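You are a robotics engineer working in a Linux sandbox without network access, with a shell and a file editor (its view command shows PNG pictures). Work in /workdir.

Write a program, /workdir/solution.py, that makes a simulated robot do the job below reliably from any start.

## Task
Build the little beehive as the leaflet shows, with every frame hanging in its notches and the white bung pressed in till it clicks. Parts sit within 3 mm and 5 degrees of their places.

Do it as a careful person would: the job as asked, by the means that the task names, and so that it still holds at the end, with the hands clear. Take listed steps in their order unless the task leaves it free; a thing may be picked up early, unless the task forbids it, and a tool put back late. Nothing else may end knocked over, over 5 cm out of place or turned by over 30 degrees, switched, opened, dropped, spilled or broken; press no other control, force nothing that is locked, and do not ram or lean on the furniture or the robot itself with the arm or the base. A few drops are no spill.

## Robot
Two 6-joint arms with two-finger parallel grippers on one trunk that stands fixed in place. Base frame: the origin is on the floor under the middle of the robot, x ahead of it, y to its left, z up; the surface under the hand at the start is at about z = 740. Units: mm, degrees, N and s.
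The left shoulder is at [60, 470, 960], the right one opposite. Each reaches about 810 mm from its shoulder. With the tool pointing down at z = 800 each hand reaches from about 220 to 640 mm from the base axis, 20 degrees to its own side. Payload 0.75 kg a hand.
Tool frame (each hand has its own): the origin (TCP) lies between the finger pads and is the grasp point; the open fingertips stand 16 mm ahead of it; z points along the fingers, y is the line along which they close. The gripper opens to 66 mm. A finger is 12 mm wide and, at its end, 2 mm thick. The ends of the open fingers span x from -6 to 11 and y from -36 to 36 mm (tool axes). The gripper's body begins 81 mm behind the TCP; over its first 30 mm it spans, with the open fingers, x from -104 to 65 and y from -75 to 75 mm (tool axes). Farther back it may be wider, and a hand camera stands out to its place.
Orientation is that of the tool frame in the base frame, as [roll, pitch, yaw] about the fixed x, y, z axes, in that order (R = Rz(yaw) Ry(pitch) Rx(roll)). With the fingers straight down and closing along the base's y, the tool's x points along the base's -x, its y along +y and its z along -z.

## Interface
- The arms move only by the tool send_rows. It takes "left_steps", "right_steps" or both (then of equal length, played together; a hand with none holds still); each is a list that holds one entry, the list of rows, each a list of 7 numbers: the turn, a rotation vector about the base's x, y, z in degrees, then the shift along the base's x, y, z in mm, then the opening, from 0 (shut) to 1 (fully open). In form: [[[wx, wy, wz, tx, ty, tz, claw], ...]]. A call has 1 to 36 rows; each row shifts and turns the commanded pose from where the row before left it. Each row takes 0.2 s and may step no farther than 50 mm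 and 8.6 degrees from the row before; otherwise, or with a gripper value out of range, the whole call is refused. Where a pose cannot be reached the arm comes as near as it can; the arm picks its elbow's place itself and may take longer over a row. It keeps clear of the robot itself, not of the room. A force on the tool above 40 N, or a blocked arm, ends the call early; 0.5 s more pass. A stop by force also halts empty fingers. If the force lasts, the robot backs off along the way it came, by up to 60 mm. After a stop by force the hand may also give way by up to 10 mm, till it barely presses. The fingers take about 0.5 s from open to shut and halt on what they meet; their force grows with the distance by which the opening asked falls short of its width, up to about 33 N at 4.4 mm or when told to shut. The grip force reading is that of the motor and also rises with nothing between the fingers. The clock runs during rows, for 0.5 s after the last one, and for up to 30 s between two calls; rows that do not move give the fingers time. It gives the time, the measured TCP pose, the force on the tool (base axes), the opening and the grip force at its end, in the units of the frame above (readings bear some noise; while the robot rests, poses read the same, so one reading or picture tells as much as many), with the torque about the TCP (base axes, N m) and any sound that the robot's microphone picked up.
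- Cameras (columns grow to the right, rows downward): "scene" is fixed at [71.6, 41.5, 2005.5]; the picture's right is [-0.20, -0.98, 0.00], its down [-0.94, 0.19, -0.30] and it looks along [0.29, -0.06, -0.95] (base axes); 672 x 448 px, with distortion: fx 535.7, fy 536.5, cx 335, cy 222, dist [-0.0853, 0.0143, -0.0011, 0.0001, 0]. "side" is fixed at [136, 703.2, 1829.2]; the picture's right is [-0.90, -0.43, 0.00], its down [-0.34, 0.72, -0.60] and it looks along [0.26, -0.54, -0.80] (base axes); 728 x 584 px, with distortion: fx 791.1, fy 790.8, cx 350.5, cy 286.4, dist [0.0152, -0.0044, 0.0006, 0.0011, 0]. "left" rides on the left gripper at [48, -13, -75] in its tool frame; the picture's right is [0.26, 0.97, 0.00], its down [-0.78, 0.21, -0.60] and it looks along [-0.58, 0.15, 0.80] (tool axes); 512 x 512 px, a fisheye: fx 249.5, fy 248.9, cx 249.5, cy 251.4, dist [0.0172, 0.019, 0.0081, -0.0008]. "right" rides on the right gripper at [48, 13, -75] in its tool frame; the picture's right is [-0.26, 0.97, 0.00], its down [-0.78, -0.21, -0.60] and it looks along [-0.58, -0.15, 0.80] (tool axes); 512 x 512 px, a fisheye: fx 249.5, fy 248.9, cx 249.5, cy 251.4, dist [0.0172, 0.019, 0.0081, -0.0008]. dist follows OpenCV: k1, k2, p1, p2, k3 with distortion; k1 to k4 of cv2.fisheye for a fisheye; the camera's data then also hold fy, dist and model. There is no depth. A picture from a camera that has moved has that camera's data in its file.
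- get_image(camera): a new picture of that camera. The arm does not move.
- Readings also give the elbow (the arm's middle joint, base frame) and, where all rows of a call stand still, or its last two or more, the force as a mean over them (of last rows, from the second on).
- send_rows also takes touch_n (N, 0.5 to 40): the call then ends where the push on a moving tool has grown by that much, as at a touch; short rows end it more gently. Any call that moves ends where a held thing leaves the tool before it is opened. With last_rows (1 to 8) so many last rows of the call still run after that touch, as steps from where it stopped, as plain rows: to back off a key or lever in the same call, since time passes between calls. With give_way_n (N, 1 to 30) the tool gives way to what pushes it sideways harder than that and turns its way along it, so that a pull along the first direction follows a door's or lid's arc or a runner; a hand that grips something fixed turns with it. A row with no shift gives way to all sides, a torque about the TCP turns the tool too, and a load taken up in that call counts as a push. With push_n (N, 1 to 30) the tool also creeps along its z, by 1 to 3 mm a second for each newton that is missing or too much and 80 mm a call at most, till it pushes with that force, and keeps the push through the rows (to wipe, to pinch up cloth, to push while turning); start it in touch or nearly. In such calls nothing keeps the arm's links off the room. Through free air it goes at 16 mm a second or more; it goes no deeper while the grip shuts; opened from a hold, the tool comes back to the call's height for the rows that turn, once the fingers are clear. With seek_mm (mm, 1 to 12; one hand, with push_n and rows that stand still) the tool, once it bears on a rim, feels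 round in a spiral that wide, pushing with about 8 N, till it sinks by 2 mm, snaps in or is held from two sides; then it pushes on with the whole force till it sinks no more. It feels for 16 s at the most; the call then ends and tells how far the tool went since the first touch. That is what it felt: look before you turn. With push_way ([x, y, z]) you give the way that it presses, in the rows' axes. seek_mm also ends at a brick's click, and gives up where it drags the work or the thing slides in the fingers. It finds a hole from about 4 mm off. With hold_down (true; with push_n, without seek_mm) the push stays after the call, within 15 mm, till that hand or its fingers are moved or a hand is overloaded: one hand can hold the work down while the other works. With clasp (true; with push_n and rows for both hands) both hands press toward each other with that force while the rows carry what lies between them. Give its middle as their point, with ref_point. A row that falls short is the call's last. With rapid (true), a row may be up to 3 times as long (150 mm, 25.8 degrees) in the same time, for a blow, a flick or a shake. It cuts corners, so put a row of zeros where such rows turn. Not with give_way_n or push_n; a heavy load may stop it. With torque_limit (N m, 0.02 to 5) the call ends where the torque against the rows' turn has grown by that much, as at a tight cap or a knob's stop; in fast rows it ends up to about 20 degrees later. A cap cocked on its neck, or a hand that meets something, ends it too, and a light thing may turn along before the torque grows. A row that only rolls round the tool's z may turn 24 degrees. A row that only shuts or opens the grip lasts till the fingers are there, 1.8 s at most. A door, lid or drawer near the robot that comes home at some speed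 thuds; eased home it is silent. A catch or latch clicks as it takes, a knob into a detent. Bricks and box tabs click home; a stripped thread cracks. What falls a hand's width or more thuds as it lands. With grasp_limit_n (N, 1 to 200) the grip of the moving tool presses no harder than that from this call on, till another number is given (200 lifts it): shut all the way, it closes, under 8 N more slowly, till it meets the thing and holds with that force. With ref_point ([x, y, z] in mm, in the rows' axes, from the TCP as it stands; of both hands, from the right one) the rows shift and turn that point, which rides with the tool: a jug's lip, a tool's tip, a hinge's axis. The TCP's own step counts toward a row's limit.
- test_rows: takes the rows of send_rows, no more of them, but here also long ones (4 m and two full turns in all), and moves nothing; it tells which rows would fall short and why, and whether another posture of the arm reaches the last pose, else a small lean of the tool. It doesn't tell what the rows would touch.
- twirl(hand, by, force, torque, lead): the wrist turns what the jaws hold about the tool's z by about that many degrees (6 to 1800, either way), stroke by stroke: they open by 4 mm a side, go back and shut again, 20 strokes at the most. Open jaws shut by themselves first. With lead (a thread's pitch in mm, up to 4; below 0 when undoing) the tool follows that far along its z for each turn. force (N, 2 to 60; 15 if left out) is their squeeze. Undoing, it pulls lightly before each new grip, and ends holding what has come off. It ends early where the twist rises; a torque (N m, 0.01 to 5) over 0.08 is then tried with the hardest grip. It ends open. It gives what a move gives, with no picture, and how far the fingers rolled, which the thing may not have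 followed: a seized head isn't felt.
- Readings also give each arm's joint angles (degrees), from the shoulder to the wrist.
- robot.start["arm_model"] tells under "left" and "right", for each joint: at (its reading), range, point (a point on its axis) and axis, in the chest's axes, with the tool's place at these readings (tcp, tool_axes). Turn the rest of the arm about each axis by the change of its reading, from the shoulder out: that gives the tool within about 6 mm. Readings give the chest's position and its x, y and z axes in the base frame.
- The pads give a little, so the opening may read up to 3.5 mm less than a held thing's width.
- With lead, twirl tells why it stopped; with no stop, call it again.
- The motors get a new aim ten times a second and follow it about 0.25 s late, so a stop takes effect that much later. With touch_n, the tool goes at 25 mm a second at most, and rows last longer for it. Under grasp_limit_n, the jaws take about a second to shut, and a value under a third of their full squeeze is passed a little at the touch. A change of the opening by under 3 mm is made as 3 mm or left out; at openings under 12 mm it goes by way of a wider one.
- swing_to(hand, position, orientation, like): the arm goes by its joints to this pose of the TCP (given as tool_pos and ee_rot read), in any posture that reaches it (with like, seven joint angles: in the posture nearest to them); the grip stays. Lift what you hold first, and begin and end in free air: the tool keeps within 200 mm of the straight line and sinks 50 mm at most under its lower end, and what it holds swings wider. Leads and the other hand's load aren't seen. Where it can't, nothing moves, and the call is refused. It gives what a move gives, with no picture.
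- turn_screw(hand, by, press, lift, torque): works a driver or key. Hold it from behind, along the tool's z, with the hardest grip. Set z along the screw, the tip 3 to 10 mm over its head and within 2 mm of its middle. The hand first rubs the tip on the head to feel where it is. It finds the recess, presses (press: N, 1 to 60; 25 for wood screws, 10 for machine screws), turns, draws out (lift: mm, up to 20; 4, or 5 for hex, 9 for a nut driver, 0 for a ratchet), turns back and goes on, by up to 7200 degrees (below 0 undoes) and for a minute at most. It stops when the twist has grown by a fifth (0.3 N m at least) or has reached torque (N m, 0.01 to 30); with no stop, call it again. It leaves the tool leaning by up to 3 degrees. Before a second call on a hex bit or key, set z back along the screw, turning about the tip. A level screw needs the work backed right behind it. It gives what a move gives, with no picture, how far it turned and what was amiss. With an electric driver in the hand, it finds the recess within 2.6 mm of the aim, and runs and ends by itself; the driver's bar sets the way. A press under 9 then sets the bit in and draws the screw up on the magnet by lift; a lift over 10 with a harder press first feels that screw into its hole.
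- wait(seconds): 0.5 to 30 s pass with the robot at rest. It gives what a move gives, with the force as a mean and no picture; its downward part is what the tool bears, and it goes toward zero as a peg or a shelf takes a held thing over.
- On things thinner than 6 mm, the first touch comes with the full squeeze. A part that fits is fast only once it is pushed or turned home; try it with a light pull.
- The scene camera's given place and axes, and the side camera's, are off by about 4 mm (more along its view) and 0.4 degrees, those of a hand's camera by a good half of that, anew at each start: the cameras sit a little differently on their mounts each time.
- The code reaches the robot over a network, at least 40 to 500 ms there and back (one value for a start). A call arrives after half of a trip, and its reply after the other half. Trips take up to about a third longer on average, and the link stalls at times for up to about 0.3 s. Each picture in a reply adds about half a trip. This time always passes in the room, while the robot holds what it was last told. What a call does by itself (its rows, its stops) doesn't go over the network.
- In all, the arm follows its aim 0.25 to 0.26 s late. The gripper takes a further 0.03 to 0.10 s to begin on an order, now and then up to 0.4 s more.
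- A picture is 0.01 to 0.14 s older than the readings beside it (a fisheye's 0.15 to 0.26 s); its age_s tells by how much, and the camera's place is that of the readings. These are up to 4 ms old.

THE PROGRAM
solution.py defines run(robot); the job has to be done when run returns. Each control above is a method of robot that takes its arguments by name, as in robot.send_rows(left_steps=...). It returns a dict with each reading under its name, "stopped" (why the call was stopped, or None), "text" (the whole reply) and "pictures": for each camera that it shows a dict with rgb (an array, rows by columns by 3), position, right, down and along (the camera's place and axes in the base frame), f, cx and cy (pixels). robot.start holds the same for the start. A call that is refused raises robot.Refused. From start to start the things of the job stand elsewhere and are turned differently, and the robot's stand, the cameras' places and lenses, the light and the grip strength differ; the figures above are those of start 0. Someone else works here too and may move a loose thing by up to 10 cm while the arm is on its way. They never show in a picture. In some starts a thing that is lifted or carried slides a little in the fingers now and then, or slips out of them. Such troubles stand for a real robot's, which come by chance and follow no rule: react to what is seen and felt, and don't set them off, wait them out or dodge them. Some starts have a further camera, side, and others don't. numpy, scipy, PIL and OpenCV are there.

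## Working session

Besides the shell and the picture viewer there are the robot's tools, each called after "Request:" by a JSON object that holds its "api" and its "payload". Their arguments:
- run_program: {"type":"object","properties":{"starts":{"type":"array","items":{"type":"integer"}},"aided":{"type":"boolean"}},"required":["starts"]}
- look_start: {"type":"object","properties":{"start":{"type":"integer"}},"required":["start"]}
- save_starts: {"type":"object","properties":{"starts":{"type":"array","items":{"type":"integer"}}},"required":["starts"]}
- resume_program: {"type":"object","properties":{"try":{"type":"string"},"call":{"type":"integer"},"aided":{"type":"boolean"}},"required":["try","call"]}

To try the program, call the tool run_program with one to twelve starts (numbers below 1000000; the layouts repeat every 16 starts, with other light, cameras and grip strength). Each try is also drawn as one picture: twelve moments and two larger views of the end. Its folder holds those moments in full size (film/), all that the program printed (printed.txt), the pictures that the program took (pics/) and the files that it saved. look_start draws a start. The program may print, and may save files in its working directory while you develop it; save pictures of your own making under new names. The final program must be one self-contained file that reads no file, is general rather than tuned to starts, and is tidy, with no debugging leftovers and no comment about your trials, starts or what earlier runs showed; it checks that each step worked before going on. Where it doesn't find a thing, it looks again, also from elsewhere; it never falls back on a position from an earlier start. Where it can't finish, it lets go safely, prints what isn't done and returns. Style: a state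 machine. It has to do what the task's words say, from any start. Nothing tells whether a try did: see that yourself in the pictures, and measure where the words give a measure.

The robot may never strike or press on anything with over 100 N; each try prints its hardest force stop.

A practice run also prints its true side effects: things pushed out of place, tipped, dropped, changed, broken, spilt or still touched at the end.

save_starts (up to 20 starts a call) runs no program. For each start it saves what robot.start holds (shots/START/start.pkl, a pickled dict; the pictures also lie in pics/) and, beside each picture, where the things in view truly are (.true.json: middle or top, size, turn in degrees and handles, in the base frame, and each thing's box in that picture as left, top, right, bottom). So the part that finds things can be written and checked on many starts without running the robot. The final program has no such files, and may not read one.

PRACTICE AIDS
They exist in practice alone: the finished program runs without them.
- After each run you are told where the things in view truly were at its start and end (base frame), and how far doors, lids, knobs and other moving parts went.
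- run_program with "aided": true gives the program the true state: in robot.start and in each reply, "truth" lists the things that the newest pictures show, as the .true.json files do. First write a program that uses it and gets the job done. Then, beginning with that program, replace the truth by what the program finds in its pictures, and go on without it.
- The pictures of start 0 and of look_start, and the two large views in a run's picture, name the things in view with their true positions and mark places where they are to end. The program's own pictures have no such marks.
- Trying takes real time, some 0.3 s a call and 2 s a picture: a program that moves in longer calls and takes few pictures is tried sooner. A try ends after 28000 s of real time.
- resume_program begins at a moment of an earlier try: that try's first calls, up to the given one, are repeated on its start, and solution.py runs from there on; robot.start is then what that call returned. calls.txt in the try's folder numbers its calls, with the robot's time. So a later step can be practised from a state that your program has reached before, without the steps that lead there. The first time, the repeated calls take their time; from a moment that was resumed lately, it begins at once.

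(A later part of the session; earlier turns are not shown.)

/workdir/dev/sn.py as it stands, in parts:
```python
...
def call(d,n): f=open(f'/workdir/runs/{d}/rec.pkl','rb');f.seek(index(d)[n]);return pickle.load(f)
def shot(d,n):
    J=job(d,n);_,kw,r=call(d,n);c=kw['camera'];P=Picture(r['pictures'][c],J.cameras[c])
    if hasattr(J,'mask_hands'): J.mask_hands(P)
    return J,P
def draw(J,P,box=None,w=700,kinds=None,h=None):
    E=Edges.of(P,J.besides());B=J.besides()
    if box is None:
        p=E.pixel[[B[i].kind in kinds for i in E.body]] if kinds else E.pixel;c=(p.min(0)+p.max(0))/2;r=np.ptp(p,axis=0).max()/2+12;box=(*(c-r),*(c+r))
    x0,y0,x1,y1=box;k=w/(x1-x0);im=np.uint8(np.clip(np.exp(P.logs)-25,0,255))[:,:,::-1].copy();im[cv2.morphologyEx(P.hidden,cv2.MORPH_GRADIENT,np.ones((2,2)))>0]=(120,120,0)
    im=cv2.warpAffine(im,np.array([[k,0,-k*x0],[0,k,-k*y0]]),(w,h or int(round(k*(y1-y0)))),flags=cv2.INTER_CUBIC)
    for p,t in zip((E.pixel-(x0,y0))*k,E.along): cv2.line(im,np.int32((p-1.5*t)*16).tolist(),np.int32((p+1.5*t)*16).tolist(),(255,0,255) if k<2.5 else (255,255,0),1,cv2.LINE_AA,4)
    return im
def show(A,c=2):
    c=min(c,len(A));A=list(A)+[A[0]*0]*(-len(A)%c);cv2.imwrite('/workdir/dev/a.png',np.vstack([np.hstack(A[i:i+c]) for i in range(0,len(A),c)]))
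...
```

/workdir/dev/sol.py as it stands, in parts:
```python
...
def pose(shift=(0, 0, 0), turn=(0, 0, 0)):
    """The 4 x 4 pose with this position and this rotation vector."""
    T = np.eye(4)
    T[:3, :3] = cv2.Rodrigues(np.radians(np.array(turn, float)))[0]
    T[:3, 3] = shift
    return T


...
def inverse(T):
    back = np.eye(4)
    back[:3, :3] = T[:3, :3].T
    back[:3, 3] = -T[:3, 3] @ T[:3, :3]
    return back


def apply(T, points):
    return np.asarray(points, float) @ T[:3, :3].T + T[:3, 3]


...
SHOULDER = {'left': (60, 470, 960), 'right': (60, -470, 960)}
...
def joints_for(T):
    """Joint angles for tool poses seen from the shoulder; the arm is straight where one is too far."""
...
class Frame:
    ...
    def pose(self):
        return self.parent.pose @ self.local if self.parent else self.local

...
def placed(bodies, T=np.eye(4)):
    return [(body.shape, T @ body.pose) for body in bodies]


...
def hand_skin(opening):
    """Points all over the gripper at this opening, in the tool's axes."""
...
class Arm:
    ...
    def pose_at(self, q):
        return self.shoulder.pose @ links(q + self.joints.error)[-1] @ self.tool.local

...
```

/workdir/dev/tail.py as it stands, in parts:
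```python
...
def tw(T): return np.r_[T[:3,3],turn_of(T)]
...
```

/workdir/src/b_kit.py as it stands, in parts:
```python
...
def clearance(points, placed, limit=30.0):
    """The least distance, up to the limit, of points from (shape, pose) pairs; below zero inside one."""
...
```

```bash
cd /workdir && cat src/j_*.py src/k_*.py
```

```text
# ---------------------------------------------------------------------------------------------------- handling

IN_HAND = np.array([0.8, 0.02, 0.8, 0.04, 1.6, 0.04])     # a held thing slides along the pads and swivels on them


def misfit(part, goal):
    """How far, at most, a part's corners lie beside and above where they would be at the goal."""
    rim = part.shape.corners * (1, 1, 0) * (part.kind != 'bung')
    miss = apply(part.pose, rim) - apply(goal, rim)
    return norm(miss[:, :2], axis=1).max(), miss[:, 2].max()


class Hands(Bench):
    """Taking, sliding, steering and letting go of things."""

    def widest_gap(self, grip, T, gaps, obstacles):
        return max(gaps, key=lambda gap: min(grip.room(T, obstacles, gap), 3) + gap / 20)

    def reach_for(self, arm, body, grip, lean=0):
        """Puts the open fingers round a thing."""
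        def goal(height):
            return arm.within_reach(at(z=height) @ body.pose @ turned(x=lean) @ grip.tool)

        tips = inverse(grip.tool) @ pose(apply(grip.tool, FINGERTIP))
        if body is self.hive or apart(self.other(arm).tool.pose, goal(0))[0] < 330:
            self.park(self.other(arm))
        arm.opening = FULL_OPENING
        self.travel(arm, goal(HOVER))
        self.confirm(arm, body)
        if not lean:
            arm.opening = min(grip.width + self.widest_gap(grip, body.pose, (8, 12, 18, 24), self.obstacles()), FULL_OPENING)
        for height in (38, 0):
            arm.guide(tips, goal(height) @ tips)
        self.confirm(arm, body)
        if apart(arm.tool.pose @ tips, goal(0) @ tips)[0] > 1.2:
            arm.guide(tips, goal(0) @ tips)
        if apart(arm.tool.pose @ tips, goal(0) @ tips)[0] > 4:
            raise Setback(f'the fingers did not get round the {body.kind}')

    def shut_on(self, arm, body, grip):
        arm.relax()
        arm.open_to(0)
        if not max(grip.width - 4.5, 0.5) < arm.width < grip.width + 3:
            raise Setback(f'the fingers missed the {body.kind}')

    def let_go(self, arm):
        """Opens as far as there is room, and rises clear."""
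        arm.relax()
        here = Grip(arm.tool.pose, arm.width + 1, 0)
        arm.open_to(here.width + self.widest_gap(here, np.eye(4), (4, 7, 10, 16), self.obstacles()))
        arm.load = None
        arm.rise(45)

    def slide(self, body, grips, path, shut):
        """Slides a thing over the table along as much of a path as one grip allows."""
        others, options = self.obstacles(body), []
        for arm, grip in itertools.product(self.arms, grips):
            costs = effort(arm.posture(path @ grip.tool))
            count = np.r_[costs, np.inf].argmax()
            if count > 1:
                options.append((grip.cost + costs[:count].max() + self.failures[arm, grip], count, arm, grip))
        best = np.inf, 0, None, None
        for cost, count, arm, grip in sorted(options, key=lambda option: option[0]):
            if cost < best[0] and min(grip.room(body.pose, self.obstacles(), 10),
                                      grip.room(at(z=HOVER) @ body.pose, others, FULL_OPENING) - 5) > 0.8:
                count = next((i for i in range(count) if grip.room(path[i], others, 16) < 6), count)
                cost += (count < len(path)) * 3 * len(path) / max(count - 1, 1e-9)
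                best = min(best, (cost, count, arm, grip), key=lambda option: option[0])
        _, count, arm, grip = best
        if count < 2:
            raise Setback(f'no hand can slide the {body.kind}')
        self.failures[arm, grip] += 1
        self.reach_for(arm, body, grip)
        if shut:
            self.shut_on(arm, body, grip)
        else:
            arm.open_to(grip.width + 5)
        try:
            for stretch in np.array_split(path[1:count], (count + 4) // 6):
                body.hand_to(arm.tool)
                arm.follow(arm.line(*(stretch @ grip.tool), spacing=12), np.zeros(6))
                self.set_down(body)
                self.look(arm)
                if abs(wrap(yaw_of(body.pose) - yaw_of(stretch[-1]))) > 12:
                    break
            else:
                self.failures[arm, grip] -= 1
        finally:
            self.set_down(body)
        self.let_go(arm)
        self.confirm(arm, body)

    def set_down(self, body):
        body.put(None, at(*body.pose[:2, 3], TABLE_Z, yaw_of(body.pose)), (4, 4, 0.03, 0.02, 0.02, 3))

    def post_watcher(self, arm, spot, tools, side):
        """Brings the free hand to where its camera sees a spot, clear of the working hand's poses, if it can."""
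        watcher = self.other(arm)
        try:
            view = self.view_of(watcher, spot, tools, side)
            watcher.opening = FULL_OPENING
            self.travel(watcher, view)
            return [watcher, arm]
        except Setback:
            if not watcher.command_known:
                raise
            self.park(watcher)
            return [arm]

    def watch(self, eyes, part, slip=1):
        """Looks where a held part is now. Tells whether any picture confirmed it."""
        pad, seen = inverse(part.local) @ PAD, False
        part.loosen(slip * IN_HAND, pad)
        for arm in eyes:
            picture = self.look(arm)
            if part.shown > 30 and part.match < GOOD_MATCH + 0.1 and not seen:
                saved, match = self.belief.save(), part.match
                part.loosen(5 * IN_HAND, pad)
                self.match(picture)
                if part.match < max(match + 0.1, GOOD_MATCH):
                    self.belief.restore(saved)
            seen |= part.match > GOOD_MATCH
        return seen

    def steer(self, eyes, goal, station):
        """Brings a held part to a pose (a function of the belief) by sight. False if it snags on the way."""
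        arm = eyes[-1]
        part, grasp, high = arm.load, arm.load.local, 0
        for _ in range(4):
            arm.guide(part.local, goal(), station.free, insist=high > 2, within=0.6 * station.within)
            self.hive.loosen((0.15 if station.free else 0.6) * ON_TABLE)
            if not self.watch(eyes, part, 0.5 if station.free else 1):
                return False
            aside, high = misfit(part, goal())
            dev_steer(self, arm, goal())  # DEV
            if aside < station.within and high < 2:
                return True
            if high > 3 and misfit(part, arm.tool.pose @ grasp)[1] > 2.5:
                return False
        return aside < station.within + 1 and high < 3


# ---------------------------------------------------------------------------------------------------- the job

class Job(Hands):
    """The state machine. Each state is a method that returns the next one."""
    PATIENCE = 12

    def __init__(self, robot):
        super().__init__(robot)
        self.fitted, self.failures, self.setbacks = {}, collections.Counter(), 0
        self.surveyed, self.routes = False, None
        self.part = self.way = self.seat = self.base = self.home = self.eyes = None

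    def run(self):
        state = self.survey
        while state:
            dev_state(self, state)  # DEV
            try:
                state = state()
            except (Setback, self.robot.Refused) as trouble:
                print('Setback:', trouble)
                dev_trouble(self, trouble)  # DEV
                self.setbacks += self.PATIENCE // 2 if isinstance(trouble, Lost) else 1
                state = self.recover if self.setbacks < 2 * self.PATIENCE else None
        missing = [seat.kind for seat in LEAFLET if seat not in self.fitted]
        print('Not fitted: ' + ', '.join(missing) if missing else 'The hive is built.')

    # ------------------------------------------------------------------------------------------------ deciding

    def survey(self):
        """Finds everything from above, then confirms it from near by."""
        for arm in self.arms:
            if not arm.camera.checked:
                picture = Picture(self.robot.start['pictures'][arm.side], arm.camera)
                arm.camera.checked = Sighting(picture, [arm.tool]).match_fingers(self.rng)
            arm.swing(arm.parked)
        for name in self.fixed_cameras:
            picture = self.picture(name)
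            if name == 'scene':
                self.table = table_outline(picture)
            self.find(picture, [root for root in self.roots() if not root.found])
        for root in sorted(self.roots(), key=lambda root: (not root.found, -root.pose[1, 3])):
            if root.kind != 'leaflet' and (root.shown < 60 or self.agreement(root) < 0.65 or root is self.hive):
                self.locate(root)
        self.surveyed = True
        return self.choose

    def review(self):
        """Finds again whatever is no longer where it was."""
        while self.doubtful:
            self.locate(self.doubtful[-1])
            self.doubtful.pop()
        picture = self.picture('scene')
        for root in self.roots():
            root.loosen(0.5 * ON_TABLE)
        self.match(picture)
        gone = [root for root in self.roots() if root.shown and self.agreement(root) < 0.3 and root.kind != 'leaflet']
        if gone:
            self.find(picture, gone, 130)

    def steps_ahead(self):
        """The open seats in the leaflet's order, each with the handiest part that is left for it."""
        steps, taken = [], []
        for seat in LEAFLET[len(self.fitted):]:
            parts = [body for body in self.bodies if body.kind == seat.kind and body not in (*self.fitted.values(), *taken)]
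            taken.append(min(parts, key=lambda part: (part.root is not self.hive, part.local[1, 3], -part.local[0, 3])
                             if part.kind == 'side wall' else (part.root is not self.hive, -part.local[0, 3])))
            steps.append(Step(self.arms, seat, taken[-1], self.obstacles(self.hive, *taken), self.failures))
        return steps

    def table_map(self, *without):
        return TableMap(placed(self.besides(*without)), self.table)

    def choose(self):
        """Plans where the hive must stand for each part, and picks what to do first."""
        if len(self.fitted) == len(LEAFLET) or self.setbacks >= self.PATIENCE:
            return self.finish
        self.review()
        steps, stand = self.steps_ahead(), stand_of(self.hive.pose)
        self.part = steps[0].part
        if steps[0].too_far:
            return self.draw_near
        total, self.routes = HiveRoutes(self.table_map(self.hive), stand).plan(steps)
        small = [root for root in self.roots() if root.kind in ('feeder', 'bung')]
        if small and total > 6:
            cheaper, routes = HiveRoutes(self.table_map(self.hive, *small), stand).plan(steps)
            if cheaper + 5 < total:
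                self.routes = routes
                for self.part in small:
                    if len(routes[0]) > 1 and TableMap(placed([self.part]), WHOLE_AREA).room(routes[0], HiveRoutes.HALF).min() < 6:
                        return self.set_aside
        dev_plan(self, total, steps)  # DEV
        if len(self.routes[0]) > 1:
            return self.slide_hive
        self.part, self.seat, self.base, self.way = steps[0].part, steps[0].seat, self.hive, steps[0].best(self.hive.pose)[1]
        if self.way is None:
            raise Lost(f'no hand can bring the {self.part.kind} to its place')
        return self.take

    # ------------------------------------------------------------------------------------------------ making room

    def slide_hive(self):
        self.setbacks += 0.5
        route = self.routes[0]
        route[1:-1] = (route[:-2] + 2 * route[1:-1] + route[2:]) / 4
        self.slide(self.hive, grips_of('floor'), np.array([hive_at(stand) for stand in route]), shut=True)
        return self.choose

    def draw_near(self):
        """Hooks a part that is too far away to be lifted, and draws it toward the arm."""
        part = self.part
        if part.parent:
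            raise Lost(f'no hand reaches the {part.kind}')
        self.setbacks += 0.5
        toward = unit((self.nearest_arm(part.pose[:3, 3]).shoulder.pose - part.pose)[:2, 3])
        path = np.array([at(*distance * toward) @ part.pose for distance in range(0, 111, 10)])
        room = self.table_map(part).room(np.c_[path[:, :2, 3], np.full(len(path), yaw_of(part.pose))], part.shape.bounds[1, :2])
        self.slide(part, hooks_of(part.kind), path[:max(np.r_[room < min(room[0], 8), True].argmax(), 3)], shut=False)
        return self.choose

    def set_aside(self):
        """Picks a handy spot, off all the hive's routes, for a small part that is in their way."""
        part, obstacles = self.part, self.obstacles(self.part)
        swept = [(self.hive.shape, hive_at(stand)) for stand in np.vstack(self.routes)]
        spots = np.array(list(itertools.product(range(230, 760, 15), range(-600, 500, 15), range(0, 360, 30))), float)
        room = TableMap(placed(self.besides(part)) + swept, self.table).room(spots, part.shape.bounds[1, :2])
        roomiest = np.argsort(self.rng.random(len(room)) * 5 - np.minimum(room, 45))[:1500]
        places, room = np.array([at(x, y, TABLE_Z, yaw) for x, y, yaw in spots[roomiest]]), room[roomiest]
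        options = []
        for arm in self.arms:
            efforts = {grip: effort(arm.posture(places @ grip.tool)) for grip in grips_of(part.kind)}
            unhandy = 2 * np.minimum(list(efforts.values()), 2).mean(0) + (30 / np.clip(room, 1, 60)) ** 2
            for grip, (cost, _) in picks_of(arm, part, obstacles).items():
                costs = grip.cost + cost + self.failures[arm, grip] + efforts[grip] + unhandy
                options += [Way(arm, grip, 0, places[i], 0, costs[i]) for i in np.argsort(costs)[:30] if costs[i] < 30]
        for self.way in sorted(options, key=lambda way: way.cost):
            if self.way.grip.room(self.way.place, obstacles, 16) > 5:
                self.seat, self.base = Seat(part.kind, self.way.place, [0], [in_air(20, 3)]), None
                return self.take
        raise Lost(f'there is no room to set the {part.kind} aside')

    # ------------------------------------------------------------------------------------------------ fitting a part

    def take(self):
        arm, grip, part = self.way.arm, self.way.grip, self.part
        self.failures[arm, grip] += 1
        self.reach_for(arm, part, grip, self.way.lean)
        self.shut_on(arm, part, grip)
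        self.home = part.parent, part.local
        part.root.loosen(ON_TABLE)
        part.put(arm.tool, inverse(grip.tool), (0.05,) * 6)
        part.loosen((0, 0.3, 0, 0.5, 0, 0.5), grip.tool @ PAD)
        arm.load = part
        self.watch([arm], part, 2)
        arm.guide(part.local, part.pose @ at(z=22))
        return self.carry

    def base_pose(self):
        """The pose of what the seat belongs to, shifted by the play of the parts that guide into it."""
        guides = [(part.local @ inverse(seat.poses[0]), seat) for seat, part in self.fitted.items() if seat.kind == self.seat.guide]
        if not guides:
            return self.base.pose if self.base else np.eye(4)
        spots = np.array([self.seat.poses[0][:3, 3] + (0, seat.poses[0][1, 3], 0) for _, seat in guides])
        shifts = np.array([apply(T, spot) for (T, _), spot in zip(guides, spots)]) - spots
        yaw = -np.degrees(shifts[:, 0] @ spots[:, 1] / (spots[:, 1] @ spots[:, 1] + 1e-9))
        return self.base.pose @ at(*(spots + shifts).mean(0)[:2], 0, yaw) @ at(*-spots.mean(0)[:2])

    def stations(self):
        """The way down for the part as it now lies in the hand, as far as the gripper has room."""
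        arm, part, seat = self.way.arm, self.part, self.seat
        grip, base = Grip(inverse(part.local), self.way.grip.width, 0), self.base_pose()
        slides = np.linspace(self.way.slide, max(seat.slide, self.way.slide), 5)
        slide = next((z for z in slides if grip.room(base @ at(z=z) @ self.way.place, self.obstacles(part), 4) > 0), slides[-1])
        if part.kind == 'bung' and self.base is self.hive:
            slide = 5
        return min((seat.stations(self.way.place, slide, side) for side in (1, -1)),
                   key=lambda stations: max(strain(arm.posture(base @ T @ grip.tool)) for _, T in stations))

    def carry(self):
        """Brings the part over its place, and the other hand's camera beside it."""
        arm, part = self.way.arm, self.part
        if arm.width < max(self.way.grip.width - 5, 0.5):
            raise Setback(f'the {part.kind} has slipped out')
        self.watch([arm], part, 2)
        tools = [self.base_pose() @ T @ inverse(part.local) for _, T in self.stations()]
        self.travel(arm, arm.within_reach(at(z=10) @ tools[0]))
        spot = apply(self.base_pose() @ self.way.place, (0, 0, 0))
        spot[2] = TABLE_Z + (50 if part.kind == 'gate' or self.base is not self.hive else POST_TOP)
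        self.eyes = self.post_watcher(arm, spot, tools, -self.hive.pose[:3, 0] if part.kind == 'gate' else None)
        arm.tool.loosen(2 * arm.WOBBLE)
        self.hive.loosen(ON_TABLE)
        self.watch(self.eyes, part, 3)
        return self.insert

    def insert(self):
        """Lowers the part from station to station; where it snags, it is lifted and lowered anew."""
        for _ in range(4):
            if all(self.steer(self.eyes, lambda: self.base_pose() @ T, station) for station, T in self.stations()):
                return self.release
        raise Setback(f'the {self.part.kind} does not go in')

    def release(self):
        self.part.hand_to(self.base)
        self.let_go(self.way.arm)
        place = inverse(self.base.pose) @ self.base_pose() @ self.way.place if self.base else self.way.place
        self.part.put(self.base, place, (1, 1, 2, 1, 1, 1) if self.base else 2 * ON_TABLE)
        return self.press if self.part.kind == 'bung' and self.base is self.hive else self.check

    def press(self):
        """Presses on the bung with the shut fingertips, harder and harder, till it clicks."""
        arm, bung = self.way.arm, self.part
        for eye in self.eyes:
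            self.look(eye)
        top = pose(apply(bung.pose, (0, 0, bung.shape.bounds[1, 2])))
        tips = inverse(arm.tool.pose) @ pose(apply(arm.tool.pose, FINGERTIP + (4, 0, 0)))
        arm.open_to(0)
        arm.guide(tips, at(z=12) @ top)
        arm.guide(tips, at(z=3) @ top)
        rest = arm.force[2]
        for _ in range(16):
            arm.guide(tips, at(z=-3) @ top, free=False, insist=True)
            dev_steer(self, arm, top @ inverse(tips))  # DEV
            if arm.clicks or arm.force[2] - rest > 29:
                break
        arm.relax()
        arm.rise(45)
        bung.loosen((1, 1, 3, 2, 2, 0))
        return self.check

    def check(self):
        """Looks whether the part sits in its place now that the hand has left it."""
        part, seen = self.part, False
        self.hive.loosen(ON_TABLE)
        self.way.arm.open_to(FULL_OPENING)
        for eye in self.eyes:
            self.look(eye)
            seen |= part.match > GOOD_MATCH
        if not seen:
            raise Setback(f'the {part.kind} is not seen in its place')
        distance, angle = apart(part.local, self.way.place)
        dev_check(self, part)  # DEV
        if self.base is self.hive:
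            if distance > 2.6 or angle > 4:
                raise Setback(f'the {part.kind} sits {distance:.1f} mm and {angle:.1f} degrees off')
            self.fitted[self.seat], self.setbacks = part, 0
        self.failures.clear()
        return self.choose

    # ------------------------------------------------------------------------------------------------ setbacks and end

    def recover(self):
        """Gets the hands into free air, and goes on from there."""
        for arm in self.arms:
            if arm.load and arm.width < max(self.way.grip.width - 5, 0.5):
                arm.load.put(*self.home, IN_STAND)
                arm.load = None
            if arm.load:
                arm.rise(max(TABLE_Z + 160 - apply(arm.load.pose, arm.load.shape.corners)[:, 2].min(), 5))
            elif not self.is_parked(arm):
                self.let_go(arm)
            if not arm.command_known:
                arm.swing(arm.joints.reading)
        if not self.surveyed:
            return self.survey
        return self.carry if any(arm.load for arm in self.arms) else self.choose

    def finish(self):
        for arm in self.arms:
            self.park(arm)
        return None


def run(robot):
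    Job(robot).run()
```

```bash
cd /workdir && cat dev/tail.py dev/build.sh dev/lg dev/lk dev/sn.py dev/ed.py; ls dev runs
```

```text
# ---- development aids
import pickle,time,os,traceback
LOG=open('log.txt','w');REC=[None]
np.set_printoptions(suppress=True,linewidth=200,precision=1,floatmode='fixed')
def log(*a): print('%d t%.0f'%(REC[0].n,REC[0].t),*[round(float(x),2) if isinstance(x,(float,np.floating)) else x for x in a],file=LOG,flush=True)
TRUE={'hive floor':('floor',(-20,0,69)),'notched side wall':('side wall',(0,0,50)),'end wall':('end wall',(0,0,50)),'entrance wall':('entrance wall',(0,-4,50)),'wax frame':('frame',(0,0,-42.5)),'queen excluder':('excluder',(0,0,-49)),'candy feeder':('feeder',(0,0,42)),'entrance gate':('gate',(0,-10,26)),'crown board':('crown board',(0,0,11)),'hive roof':('roof',(0,0,28)),'feed hole bung':('bung',(0,0,10)),'small parts block':('block',(0,0,13)),'slotted board':('rack',(0,0,10)),'frame cradle':('cradle',(0,0,51))}
class Rec:
    def __init__(s,robot):
        s.robot=robot;s.start=robot.start;s.Refused=robot.Refused;s.n=0;s.t=0;s.truth=robot.start.get('truth');s.f=open('rec.pkl','wb');pickle.dump(('start',{},robot.start),s.f);REC[0]=s
    def __getattr__(s,name):
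        def call(**kw):
            try: r=getattr(s.robot,name)(**kw)
            except s.Refused as e:
                log('REFUSED',name,e);pickle.dump((name,kw,str(e)),s.f);s.n+=1;raise
            s.n+=1;s.t=r.get('time',s.t);s.truth=r.get('truth',s.truth);pickle.dump((name,kw,r),s.f);s.f.flush()
            odd={k:v for k,v in r.items() if v and not k.startswith(('left_','right_','chest','left joints','right joints')) and k not in ('time','text','truth','pictures')}
            if odd: log('   >>',odd)
            return r
        return call
def true_poses(kind):
    return [(at(*t['centre'],t['yaw'])@pose(-np.array(TRUE[t['name']][1])),t) for t in REC[0].truth or [] if TRUE.get(t['name'],[0])[0]==kind]
def dev_true(body):
    c=true_poses(body.kind);h=true_poses('floor')
    if not c or not h: return ''
    T,t=min(c,key=lambda v:norm((v[0]-body.pose)[:3,3]))
    if body.kind=='floor': return f"TRUE {t['centre']} {t['yaw']} tilt {t['tilt']}"
    m=TRUE[t['name']][1];return f"T-B {apply(inverse(h[0][0])@T,m)-apply(inverse(JOB[0].hive.pose)@body.pose,m)} tilt {t['tilt']}"
def tw(T): return np.r_[T[:3,3],turn_of(T)]
def dev_find(root,results):
    c=true_poses(root.kind) or [(T@inverse(L),t) for k,L in STANDS.get(root.kind,[])[-1:] for T,t in true_poses(k)]
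    if c and results:
        d=tw(inverse(c[0][0])@max(results,key=lambda r:r[0])[1]@rest_pose(root.kind));d[5]=0 if root.kind=='bung' else wrap(2*d[5])/2 if root.kind in('roof','feeder','crown board') else d[5]
        if norm(d[:2])>28 or abs(d[5])>14:
            log('BADFIND',root.kind,[round(float(r[0]),2) for r in results],d)
    return results
def dev_match(bench,picture):
    name=[k for k,v in bench.cameras.items() if v is picture.camera][0]
    log('  look',name,' '.join(f'{b.kind[:3]}{b.match:.1f}'.replace('0.','.') for b in bench.besides() if b.shown))
    E=Edges.of(picture,bench.besides());im=cv2.resize(np.uint8(np.clip(np.exp(picture.logs)-25,0,255))[:,:,::-1],None,fx=2,fy=2,interpolation=cv2.INTER_CUBIC)
    for p,t in zip(E.pixel*2+.5,E.along): cv2.line(im,np.int32((p-t)*16).tolist(),np.int32((p+t)*16).tolist(),(255,0,255),1,cv2.LINE_AA,4)
    cv2.imwrite(f'ov{REC[0].n:04d}.jpg',im,[1,92])
class Pk(pickle.Pickler):
    def persistent_id(s,o):
        if isinstance(o,type) and o.__name__ in globals() and globals()[o.__name__] is o: return ('class',o.__name__)
        if isinstance(o,Shape): return ('shape',[k for k in MODELS if shape_of(k) is o][0])
        if isinstance(o,Seat) and o in LEAFLET: return ('seat',LEAFLET.index(o))
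        if o is REC[0]: return ('robot',0)
def dev_snap(J,tag):
    f=f'{tag}{REC[0].n:04d}.pkl'
    if isinstance(REC[0],Rec) and not os.path.exists(f): Pk(open(f,'wb')).dump(J)
STOP=[4];NTR=[0]
JOB=[0]
def dev_state(J,state):
    JOB[0]=J;dev_snap(J,state.__name__)
    w=J.way
    log('==',state.__name__,J.part and J.part.kind,f'{w.arm.side} grip {w.grip.tool[:3,3]} tilt {np.degrees(np.arccos(-w.grip.tool[2,2])):.0f} lean {w.lean} slide {w.slide} cost {w.cost:.1f}' if state.__name__=='take' else '')
def dev_trouble(J,t):
    log('TROUBLE',t);NTR[0]+=1
    if NTR[0]>=STOP[0]: raise RuntimeError('enough')
def dev_plan(J,total,steps): log('plan %.0f'%total,stand_of(J.hive.pose),' '.join('%s->(%.0f,%.0f,%.0f)'%(s.seat.kind[:3],*r[-1]) for s,r in zip(steps,J.routes) if len(r)>1))
def dev_steer(J,arm,goal):
    p=arm.load
    if p: log('  steer z%.0f'%(goal[2,3]-TABLE_Z-J.way.place[2,3]%TABLE_Z),'miss',tw(inverse(goal)@p.pose),'hand',tw(inverse(PAD)@p.local@J.way.grip.tool@PAD)[[0,2,4]],'Fz',arm.force[2],dev_true(p))
    else: log('  press',(arm.tool.pose@PAD-goal@PAD)[:3,3],arm.force,dev_true(J.part))
def dev_check(J,p): log('CHECK',p.kind,tw(inverse(J.way.place)@p.local),dev_true(p))
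def run(robot):
    try: Job(Rec(robot)).run()
    except Exception: log(traceback.format_exc())
    log('END cpu',time.process_time())
#!/bin/bash
# build.sh [tail files...]
cd /workdir; cat src/?_*.py > dev/sol.py; cat dev/sol.py "$@" > solution.py; python3 -m py_compile solution.py
#!/usr/bin/env python3
# lg run [from to [all]] : summary, or the lines of a range
import sys,re,glob
for d in sorted(glob.glob(f'/workdir/runs/{sys.argv[1]}')):
    L=[re.sub(r' +',' ',l.rstrip()).replace('[ ','[') for l in open(d+'/log.txt')]
    if len(sys.argv)>2:
        for l in L:
            m=re.match(r'(\d+) t\d+ (.*)',l)
            if m and int(sys.argv[2])<=int(m[1])<=int(sys.argv[3]) and (len(sys.argv)>4 or 'look' not in l): print(m[1],re.sub(r'(?<![\d])0\.','.',m[2]).replace('steer ','').replace('miss ','')[:170])
        continue
    o=d.split('/')[-1]+':';z=None;c=0
    for l in L:
        w=l.split()
        if len(w)<3 or not w[0].isdigit():
            if 'Error' in l and 'enough' not in l: o+=' !!'+l
            continue
        if w[2]=='steer': c+=1
        elif w[2] in('==','TROUBLE','CHECK','BADFIND','END'):
            if c: o+=f'x{c}';c=0
            if w[2]=='==' and w[3]=='take': o+=f' {w[0]}:{w[4][:3]}'+('L' if 'left' in w else 'R')+w[w.index('tilt')+1]+('' if w[w.index('lean')+1]=='0' else '/')
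            elif w[2]=='==' and w[3] in('slide_hive','set_aside','draw_near','finish','put_back'): o+=f' {w[0]}:{w[3].upper()[:7]}'
            elif w[2]=='TROUBLE': o+=f' <{w[0]} '+' '.join(w[4:]).replace('stopped: stopped in row','').replace('the ','')[:52]+'>'
            elif w[2]=='BADFIND': o+=f' {w[0]}BADFIND:{w[3]}'
            elif w[2]=='END': o+=f' END {w[0]} {w[1]} cpu{float(w[4]):.0f}'
    print(o)
#!/bin/bash
/workdir/dev/lg $1 $2 $3 a | sed -E "s/(lea|roo|cro|cra|rac|blo${4:+|$4})[.0-9]+ ?//g"
import sys,os,pickle,functools;sys.path[:0]=['/workdir','/workdir/dev'];os.makedirs('/tmp/rp',exist_ok=True);os.chdir('/tmp/rp')
import solution as S,rec,cv2,numpy as np
from solution import *
os.chdir('/workdir/dev');S.dev_match=S.dev_snap=lambda *a:0;S.dev_find=lambda r,x:x
class Up(pickle.Unpickler):
    def persistent_load(s,p): return {'class':lambda n:getattr(S,n),'shape':S.shape_of,'seat':S.LEAFLET.__getitem__,'robot':lambda _:None}[p[0]](p[1])
def job(d,n,tag='m'): return Up(open(f'/workdir/runs/{d}/{tag}{n:04d}.pkl','rb')).load()
@functools.lru_cache(None)
def index(d):
    f=open(f'/workdir/runs/{d}/rec.pkl','rb');o=[]
    while True:
        o.append(f.tell())
        try: pickle.load(f)
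        except Exception: return o
def call(d,n): f=open(f'/workdir/runs/{d}/rec.pkl','rb');f.seek(index(d)[n]);return pickle.load(f)
def shot(d,n):
    J=job(d,n);_,kw,r=call(d,n);c=kw['camera'];P=Picture(r['pictures'][c],J.cameras[c])
    if hasattr(J,'mask_hands'): J.mask_hands(P)
    return J,P
def draw(J,P,box=None,w=700,kinds=None,h=None):
    E=Edges.of(P,J.besides());B=J.besides()
    if box is None:
        p=E.pixel[[B[i].kind in kinds for i in E.body]] if kinds else E.pixel;c=(p.min(0)+p.max(0))/2;r=np.ptp(p,axis=0).max()/2+12;box=(*(c-r),*(c+r))
    x0,y0,x1,y1=box;k=w/(x1-x0);im=np.uint8(np.clip(np.exp(P.logs)-25,0,255))[:,:,::-1].copy();im[cv2.morphologyEx(P.hidden,cv2.MORPH_GRADIENT,np.ones((2,2)))>0]=(120,120,0)
    im=cv2.warpAffine(im,np.array([[k,0,-k*x0],[0,k,-k*y0]]),(w,h or int(round(k*(y1-y0)))),flags=cv2.INTER_CUBIC)
    for p,t in zip((E.pixel-(x0,y0))*k,E.along): cv2.line(im,np.int32((p-1.5*t)*16).tolist(),np.int32((p+1.5*t)*16).tolist(),(255,0,255) if k<2.5 else (255,255,0),1,cv2.LINE_AA,4)
    return im
def show(A,c=2):
    c=min(c,len(A));A=list(A)+[A[0]*0]*(-len(A)%c);cv2.imwrite('/workdir/dev/a.png',np.vstack([np.hstack(A[i:i+c]) for i in range(0,len(A),c)]))
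def rep(J): return ' '.join(f'{b.kind[:3]}{b.match:.1f}/{b.shown:.0f}'.replace('0.','.') for b in J.besides() if b.shown)
import glob
def sub(a,b):
    fs=[f for f in glob.glob('/workdir/src/*.py')+['/workdir/dev/tail.py'] if a in open(f).read()]
    assert len(fs)==1,(a,fs);s=open(fs[0]).read();assert s.count(a)==1,(a,s.count(a));open(fs[0],'w').write(s.replace(a,b))
def cut(a,b,new):
    fs=[f for f in glob.glob('/workdir/src/*.py')+['/workdir/dev/tail.py'] if a in open(f).read()]
    assert len(fs)==1,(a,fs);s=open(fs[0]).read();assert s.count(a)==1,(a,s.count(a));i=s.index(a);j=s.index(b,i+1) if b else len(s);open(fs[0],'w').write(s[:i]+new+s[j:])
dev:
a.png
b.png
b1.py
b2.py
ba.pkl
build.sh
c1.py
d1.py
d2.py
d3.py
e1.py
e2.py
e3.py
e4.py
e5.py
e6.py
ed.py
f1.py
f2.py
fit0.py
g1.py
g2.py
g3.py
geo0.py
hull.npy
jl
k1.py
k2.py
kin.py
l1.py
lg
lk
m0.png
m1.png
m2.py
mk.py
mod0.py
mont.py
mot0.py
ov.py
p1.py
p2.py
params.json
pl.py
plot.py
r1.py
r2.py
r3.py
r4.py
r5.py
r6.py
r7.py
rec.py
rp.py
sim.py
slice.py
sm.py
sn.py
sol.py
t.py
t1.py
t2.py
t3.py
t4.py
t5.py
tab.py
tail.py
v.py
z.py
zoom.py

runs:
002_start1
004_start3
005_start3
006_start3
006_start9
007_start13
007_start15
007_start39
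007_start4
008_start4
009_start13
009_start4
009_start6
009_start9
010_start13
010_start4
011_start1
011_start13
011_start3
011_start4
011_start6
011_start9
```

```bash
cd /workdir && dev/lg 011_start13 0 40 a | cut -c1-150; ls runs/011_start13 | head -20; ls runs/011_start13/film; head -30 runs/011_start13/calls.txt | cut -c1-150; cat dev/v.py dev/z.py
```

```text
0 == survey None
3 look scene lea1.0 roo.7 rac.9 sid.8 sid.9 end.7 ent.7 cra.9 fra.6 fra.7 fra.8 fra.6 exc.8 cro.9 fee.7 flo.8 blo.9 gat.6 bun1.0
4 look side lea.9 roo.8 rac.7 sid.8 sid.8 end.7 ent.7 cra.7 fra.5 fra.4 fra.5 fra.3 exc.5 cro.8 fee.6 flo.8 blo.8 gat.7 bun.9
6 look left lea.8 roo.5 rac.7 sid.7 sid.8 end.8 ent.6 cra.8 fra.6 fra.8 fra.9 fra.9 exc.4 cro.9 fee.6 flo.7
9 look left lea.6 roo.0 rac.7 sid.7 sid.9 end.8 cra.6 fra.5 fra.5 fra.5 fra.4 exc.8 fee.7 flo.5 blo.7 gat.5
11 look right lea.6 roo.8 rac.3 sid.7 sid.3 end.8 flo.8 bun.8
13 look right lea.8 roo1.0 rac.6 sid.7 sid.6 cra.6 exc.2 flo.6 blo.7 gat.3 bun.7
14 >> {'heard': 'thud, thud'}
16 look right lea.5 roo.8 rac.1 end.2 cra.3 cro.9 fee.0 flo.1 blo.1 gat.1 bun.8
16 look right lea.5 roo.8 rac.2 end.3 cra.3 cro.9 fee.0 flo.1 blo.1 gat.1 bun.8
19 BADFIND feeder [.33] [-296.6 -152.0 753.0 .0 .0 -69.9]
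19 look scene lea1.0 roo.7 rac.9 sid.9 sid.9 end.8 ent.6 cra.8 fra.6 fra.7 fra.8 fra.6 exc.7 cro.9 fee.0 flo.1 blo.1 gat.2 bun1.0
20 BADFIND feeder [.45, .44, .38, .34, .32] [-374.0 -116.4 753.0 .0 .0 -49.4]
20 look side lea.9 roo.8 rac.8 sid.8 sid.9 end.7 ent.7 cra.7 fra.4 fra.4 fra.5 fra.3 exc.5 cro.8 fee.1 flo.1 blo.2 gat.2 bun1.0
22 look left lea.6 roo.8 rac.3 sid.3 end.4 ent.6 cra.6 fra.5 fra.6 exc.6 cro.4 fee.0 flo.1 blo.1 gat.1 bun.8
22 BADFIND feeder [.54, .5, .31] [-77.7 -4.2 753.0 .0 .0 -31.3]
22 look left lea.6 roo.8 rac.3 sid.3 end.4 ent.6 cra.6 fra.5 fra.6 exc.6 fee1.0 flo.1 blo.1 gat.1 bun.8
24 look right lea.6 roo.7 cro.9 fee.0 flo.1 bun.0
24 look right lea.6 roo.7 cro.9 fee.0 flo.1 bun.0
26 look left lea.6 roo.5 cro.8 flo.1 bun1.0
26 BADFIND feeder [.31] [-70.3 181.5 753.0 .0 .0 -73.1]
26 look left lea.6 roo.5 cro.8 flo.1 bun1.0
28 look left lea.9 roo.4 rac.9 sid1.0 end1.0 cra.8 fra.7 fra1.0 exc.8 cro1.0 fee.1 flo.1 blo.2 gat.2
28 BADFIND feeder [.7, .67, .44, .36, .34] [154.5 10.6 753.0 .0 .0 -74.0]
28 look left lea.9 roo.4 rac.9 sid1.0 end1.0 cra.8 fra.7 fra1.0 exc.8 cro.8 fee.7 flo.1 blo.2 gat.2
30 look right roo.9 cro.8 fee.0
30 look right roo.9 cro.8 fee.0
32 look left lea.6 roo.7 rac.7 sid.8 sid.9 end.7 cra.6 flo.1 blo.3 gat.1 bun.8
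32 look left lea.6 roo.7 rac.7 sid.8 sid.9 end.7 cra.6 flo.1 blo.3 gat.1 bun.8
34 look right lea.8 roo.9 cro.9 fee.0 flo.1
34 look right lea.8 roo.9 cro.9 fee.0 flo.1
36 look right lea.9 roo.9 cro.9
36 look right lea.9 roo.8 cro.8
38 look right roo.9 cro.9 fee.0
38 look right roo.9 cro.9 fee.0
40 look right roo1.0 cro.9
40 look right roo1.0 cro.9
40 TROUBLE the feeder is nowhere to be seen
40 == recover None
calls.txt
film
film.png
log.txt
m0003.pkl
m0004.pkl
m0006.pkl
m0009.pkl
m0011.pkl
m0013.pkl
m0016.pkl
m0019.pkl
m0020.pkl
m0022.pkl
m0024.pkl
m0026.pkl
m0028.pkl
m0030.pkl
m0032.pkl
m0034.pkl
00_0s.png
01_29s.png
02_64s.png
03_90s.png
04_119s.png
05_150s.png
06_205s.png
07_261s.png
08_326s.png
09_388s.png
10_466s.png
11_525s.png
1 2.7 s swing_to
2 4.9 s swing_to
3 4.9 s get_image
4 13.5 s get_image
5 20.2 s send_rows
6 20.2 s get_image
7 28.7 s send_rows
8 30.5 s send_rows
9 30.5 s get_image
10 37.5 s send_rows
11 37.5 s get_image
12 45.1 s send_rows
13 45.2 s get_image
14 53.7 s send_rows
15 54.9 s send_rows
16 54.9 s get_image
17 63.6 s send_rows
18 70.8 s send_rows
19 70.9 s get_image
20 72.3 s get_image
21 81.4 s send_rows
22 81.5 s get_image
23 89.6 s send_rows
24 89.7 s get_image
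25 96.5 s send_rows
26 96.5 s get_image
27 103.1 s send_rows
28 103.2 s get_image
29 109.3 s send_rows
30 109.3 s get_image
import cv2,numpy as np,sys
# v.py run n1 n2 ... [crop=x0,y0,x1,y1] [w=width]
d=sys.argv[1];o=dict(a.split('=') for a in sys.argv[2:] if '=' in a);ns=[int(a) for a in sys.argv[2:] if '=' not in a]
A=[cv2.imread(f'/workdir/runs/{d}/ov{n:04d}.jpg') for n in ns]
x0,y0,x1,y1=map(int,o.get('crop','100,0,900,640').split(','));w=int(o.get('w',800));c=int(o.get('cols',2))
A=[cv2.resize(a[y0:y1,x0:x1] if a.shape[0]==a.shape[1] else a,(w,w*(y1-y0)//(x1-x0)),interpolation=cv2.INTER_AREA if w<x1-x0 else cv2.INTER_CUBIC) for a in A]
c=min(c,len(A));A+=[A[0]*0]*(-len(A)%c)
cv2.imwrite('/workdir/dev/a.png',np.vstack([np.hstack(A[i:i+c]) for i in range(0,len(A),c)]))
import cv2,numpy as np,sys,pickle
# z.py run:n:x0,y0,x1,y1 ... [w=] [cols=] raw crops
o=dict(a.split('=') for a in sys.argv[1:] if '=' in a);w=int(o.get('w',700));A=[]
for a in sys.argv[1:]:
    if '=' in a: continue
    d,n,c=a.split(':');f=open(f'/workdir/runs/{d}/rec.pkl','rb')
    for i in range(int(n)+1): r=pickle.load(f)
    x0,y0,x1,y1=map(int,c.split(','));im=r[2]['pictures'][r[1]['camera']]['rgb'][y0:y1,x0:x1,::-1]
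    A.append(cv2.resize(im,(w,A[0].shape[0] if A else w*(y1-y0)//(x1-x0)),interpolation=cv2.INTER_CUBIC))
c=min(int(o.get('cols',2)),len(A));A+=[A[0]*0]*(-len(A)%c)
cv2.imwrite('/workdir/dev/a.png',np.vstack([np.hstack(A[i:i+c]) for i in range(0,len(A),c)]))
```

```bash
cd /workdir/dev && export OMP_NUM_THREADS=1 OPENBLAS_NUM_THREADS=1 && cat > t.py <<'E'
from sn import *
d='011_start13'
A=[]
for n in (3,19):
    J,P=shot(d,n);A.append(draw(J,P,(60,0,620,448),w=750))
show(A)
for n in (12,13,14,15):
    nm,kw,r=call(d,n)
    print(n,nm,list(kw),r.get('left_tool_pos'),r.get('right_tool_pos'),r.get('right_elbow'),r.get('right_ee_rot'),r.get('right_joint angles'))
nm,kw,r=call(d,14)
rows=np.array(list(kw.values())[0][0]);print(rows)
E
python3 t.py
```

```text
12 send_rows ['right_steps'] [253.1, 60.7, 835.0] [589.6, -217.4, 856.0] [316.0, -424.0, 1121.0] [-177.4, 53.6, -92.4] [10.2, 47.0, 0.0, 72.2, 62.1, 61.2, -108.7]
13 get_image ['camera'] None None None None None
14 send_rows ['right_steps'] [253.1, 60.6, 835.0] [254.6, -135.1, 890.3] [80.0, -362.1, 1245.0] [-176.3, 43.3, -168.0] [79.6, 9.9, 0.0, 124.6, -60.0, 49.3, 111.7]
15 send_rows ['right_steps'] [253.1, 60.7, 835.0] [253.6, -135.5, 886.7] [79.9, -359.1, 1244.0] [-175.2, 42.8, -166.7] [79.6, 10.3, 0.0, 124.6, -59.7, 49.1, 110.9]
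[[  0.2  -2.1   0.1   4.8  -0.3  20.1   1.0]
 [ -0.2   0.0  -0.0  -1.6  -0.7  33.0   1.0]
 [  0.0   0.0   0.0   0.0   0.0   0.0   1.0]
 [ -3.3   5.7  -0.9 -20.4  13.6 -13.2   1.0]
 [ -3.3   4.7  -1.1 -17.4  10.4  -7.9   1.0]
 [ -3.5   4.2  -1.4 -17.3   8.9  -7.4   1.0]
 [ -3.7   3.8  -1.6 -17.1   7.5  -6.8   1.0]
 [ -3.8   3.3  -1.8 -16.8   6.1  -6.2   1.0]
 [ -3.9   2.8  -2.0 -16.3   4.9  -5.6   1.0]
 [ -4.0   2.3  -2.2 -15.8   3.7  -5.0   1.0]
 [ -4.0   1.7  -2.3 -15.2   2.7  -4.4   1.0]
 [ -3.9   1.2  -2.5 -14.5   1.8  -3.8   1.0]
 [ -3.8   0.7  -2.6 -13.8   1.0  -3.2   1.0]
 [ -3.7   0.2  -2.6 -13.1   0.4  -2.5   1.0]
 [ -3.5  -0.3  -2.7 -12.3  -0.1  -1.9   1.0]
 [ -3.3  -0.8  -2.7 -11.5  -0.5  -1.3   1.0]
 [ -3.0  -1.2  -2.7 -10.7  -0.7  -0.7   1.0]
 [ -2.7  -1.6  -2.7 -10.0  -0.9  -0.1   1.0]
 [ -2.3  -2.0  -2.6  -9.3  -0.9   0.5   1.0]
 [ -2.0  -2.3  -2.6  -8.6  -0.8   1.0   1.0]
 [ -1.6  -2.6  -2.5  -8.0  -0.6   1.6   1.0]
 [ -1.2  -2.9  -2.4  -7.5  -0.4   2.1   1.0]
 [ -0.7  -3.1  -2.3  -7.1  -0.0   2.5   1.0]
 [ -0.3  -3.2  -2.1  -6.8   0.4   3.0   1.0]
 [  0.2  -3.3  -2.0  -6.5   0.8   3.4   1.0]
 [  0.6  -3.4  -1.8  -6.4   1.3   3.7   1.0]
 [  1.1  -3.4  -1.6  -6.3   1.8   4.1   1.0]
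 [  1.5  -3.3  -1.4  -6.4   2.3   4.3   1.0]
 [  2.0  -3.2  -1.2  -6.6   2.8   4.6   1.0]
 [  2.4  -3.0  -1.0  -6.9   3.2   4.8   1.0]
 [  2.8  -2.8  -0.8  -7.2   3.7   4.9   1.0]
 [  3.1  -2.6  -0.5  -7.7   4.0   5.0   1.0]
 [  3.4  -2.3  -0.3  -8.2   4.3   5.1   1.0]
 [  3.7  -2.0  -0.1  -8.8   4.6   5.1   1.0]
 [ -1.6   0.3   0.0  -0.2  -1.5 -16.3   1.0]
 [  0.0  -0.0   0.0  -0.0   0.0  -2.6   1.0]]
```

View /workdir/dev/a.png

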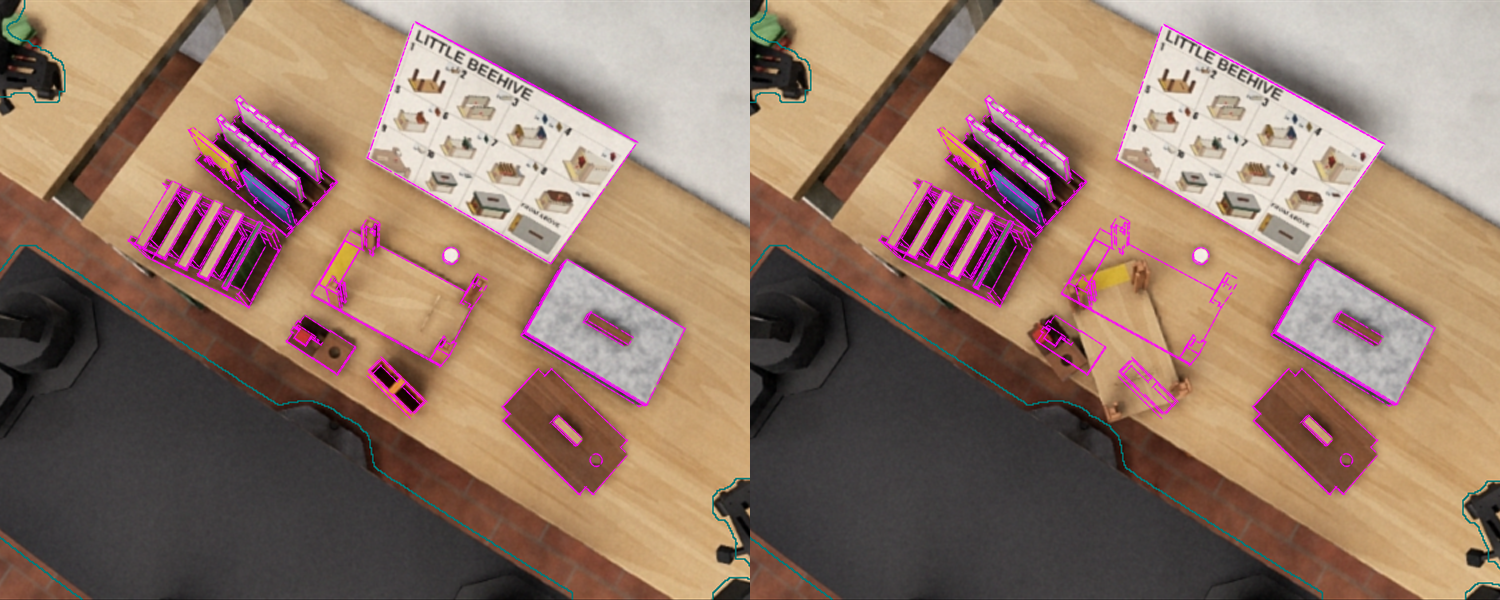

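```bash
cd /workdir/dev && export OMP_NUM_THREADS=1 OPENBLAS_NUM_THREADS=1 && cat > t.py <<'E'
from sn import *
d='011_start13'
J,P=shot(d,13);arm=J.arms[1]
nm,kw,r=call(d,14)
rows=np.array(list(kw.values())[0][0])
T=arm.command.copy()
print(S.tw(inverse(T)@arm.tool.pose))
for row in rows:
    T[:3,:3]=pose(turn=row[:3])[:3,:3]@T[:3,:3];T[:3,3]+=row[3:6]
    q=joints_for(inverse(pose(SHOULDER['right']))@T)
    pts=apply(arm.pose_at(q),hand_skin(66))
    print(T[:3,3],q,round(clearance(pts,placed([J.hive]),60)),round(pts[:,2].min()))
print(r['text'][:600])
E
python3 t.py
```

```text
[10.2 -1.0  6.0  1.3  0.5  4.4]
[ 596.9 -217.3  888.0] [  10.0   44.1   71.6   62.1   61.4 -108.7] 57 870
[ 595.3 -218.1  921.1] [  10.0   40.9   70.8   60.1   63.4 -104.6] 60 904
[ 595.3 -218.1  921.1] [  10.0   40.9   70.8   60.1   63.4 -104.6] 60 904
[ 574.9 -204.5  907.8] [ 12.5  39.8  73.3  56.3  62.5 -97.7] 48 891
[ 557.6 -194.1  900.0] [ 14.8  38.7  75.0  52.4  62.1 -90.8] 35 880
[ 540.3 -185.2  892.6] [ 17.0  37.6  76.7  48.6  61.7 -83.9] 32 870
[ 523.2 -177.7  885.8] [ 19.2  36.5  78.4  44.8  61.3 -77.0] 29 862
[ 506.4 -171.6  879.5] [ 21.5  35.4  80.1  40.9  60.9 -70.1] 24 854
[ 490.0 -166.7  873.9] [ 23.7  34.4  81.8  37.1  60.4 -63.2] 19 848
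[ 474.2 -162.9  868.9] [ 25.9  33.3  83.5  33.2  60.0 -56.3] 3 842
[ 459.0 -160.2  864.4] [ 28.2  32.2  85.1  29.4  59.6 -49.4] -3 838
[ 444.5 -158.4  860.6] [ 30.4  31.1  86.8  25.6  59.2 -42.5] -3 835
[ 430.6 -157.3  857.5] [ 32.7  30.0  88.5  21.7  58.7 -35.6] -1 832
[ 417.6 -156.9  855.0] [ 34.9  28.9  90.2  17.9  58.3 -28.7] 8 831
[ 405.3 -157.0  853.1] [ 37.1  27.8  91.9  14.0  57.9 -21.8] 19 830
[ 393.8 -157.5  851.8] [ 39.4  26.8  93.6  10.2  57.5 -14.9] 18 831
[ 383.0 -158.3  851.1] [41.6 25.7 95.3  6.4 57.1 -8.0] 19 832
[ 373.1 -159.2  851.0] [43.8 24.6 97.0  2.5 56.6 -1.1] 20 833
[ 363.8 -160.1  851.5] [46.1 23.5 98.7 -1.3 56.2  5.8] 24 835
[ 355.1 -160.9  852.6] [ 48.3  22.4 100.4  -5.1  55.8  12.7] 32 834
[ 347.1 -161.5  854.1] [ 50.6  21.3 102.1  -9.0  55.4  19.6] 42 834
[ 339.6 -161.9  856.2] [ 52.8  20.3 103.8 -12.8  54.9  26.5] 52 835
[ 332.5 -161.9  858.8] [ 55.0  19.2 105.5 -16.7  54.5  33.4] 60 836
[ 325.7 -161.6  861.7] [ 57.3  18.1 107.2 -20.5  54.1  40.3] 60 837
[ 319.2 -160.8  865.1] [ 59.5  17.0 108.9 -24.3  53.7  47.2] 60 840
[ 312.8 -159.5  868.8] [ 61.7  15.9 110.6 -28.2  53.2  54.1] 60 843
[ 306.5 -157.7  872.9] [ 64.0  14.9 112.3 -32.0  52.8  61.0] 60 846
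[ 300.0 -155.4  877.2] [ 66.2  13.8 114.0 -35.9  52.4  67.9] 60 850
[ 293.5 -152.7  881.8] [ 68.4  12.7 115.7 -39.7  52.0  74.8] 60 855
[ 286.6 -149.4  886.6] [ 70.7  11.6 117.4 -43.5  51.6  81.7] 60 861
[ 279.4 -145.8  891.5] [ 72.9  10.6 119.1 -47.4  51.1  88.6] 60 867
[ 271.7 -141.8  896.5] [ 75.2   9.5 120.8 -51.2  50.7  95.5] 60 873
[ 263.5 -137.4  901.6] [ 77.4   8.4 122.5 -55.0  50.3 102.4] 60 880
[ 254.7 -132.9  906.7] [ 79.6   7.3 124.2 -58.9  49.9 109.3] 60 884
[ 254.4 -134.4  890.4] [ 79.6   9.8 124.5 -59.8  49.2 110.6] 60 869
[ 254.4 -134.3  887.8] [ 79.6  10.2 124.6 -60.2  49.0 111.2] 60 866
time: 53.7
left_tool_pos: [253.1, 60.6, 835.0]
left_ee_rot: [-179.2, 41.5, -179.8]
left_contact_force: [-1.5, 2.2, 0.2]
left_wrist_torque: [0.08, -0.12, 0.04]
left_gripper_width: 66.0
left_gripper_force: 0.0
left_joint angles: [81.5, 28.8, 0.0, 105.5, -54.9, 53.0, 118.8]
left_elbow: [88.9, 274.8, 1193.9]
right_tool_pos: [254.6, -135.1, 890.3]
right_ee_rot: [-176.3, 43.3, -168.0]
right_contact_force: [-2.9, -7.1, 9.1]
right_wrist_torque: [0.36, -0.03, 0.15]
right_gripper_width: 65.5
right_gripper_force: 0.1
right_joint angles: [79.6, 9.9, 0.0, 124.6, -60.0, 49.3, 111.7]
right_elbow: [80.0, -362
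```

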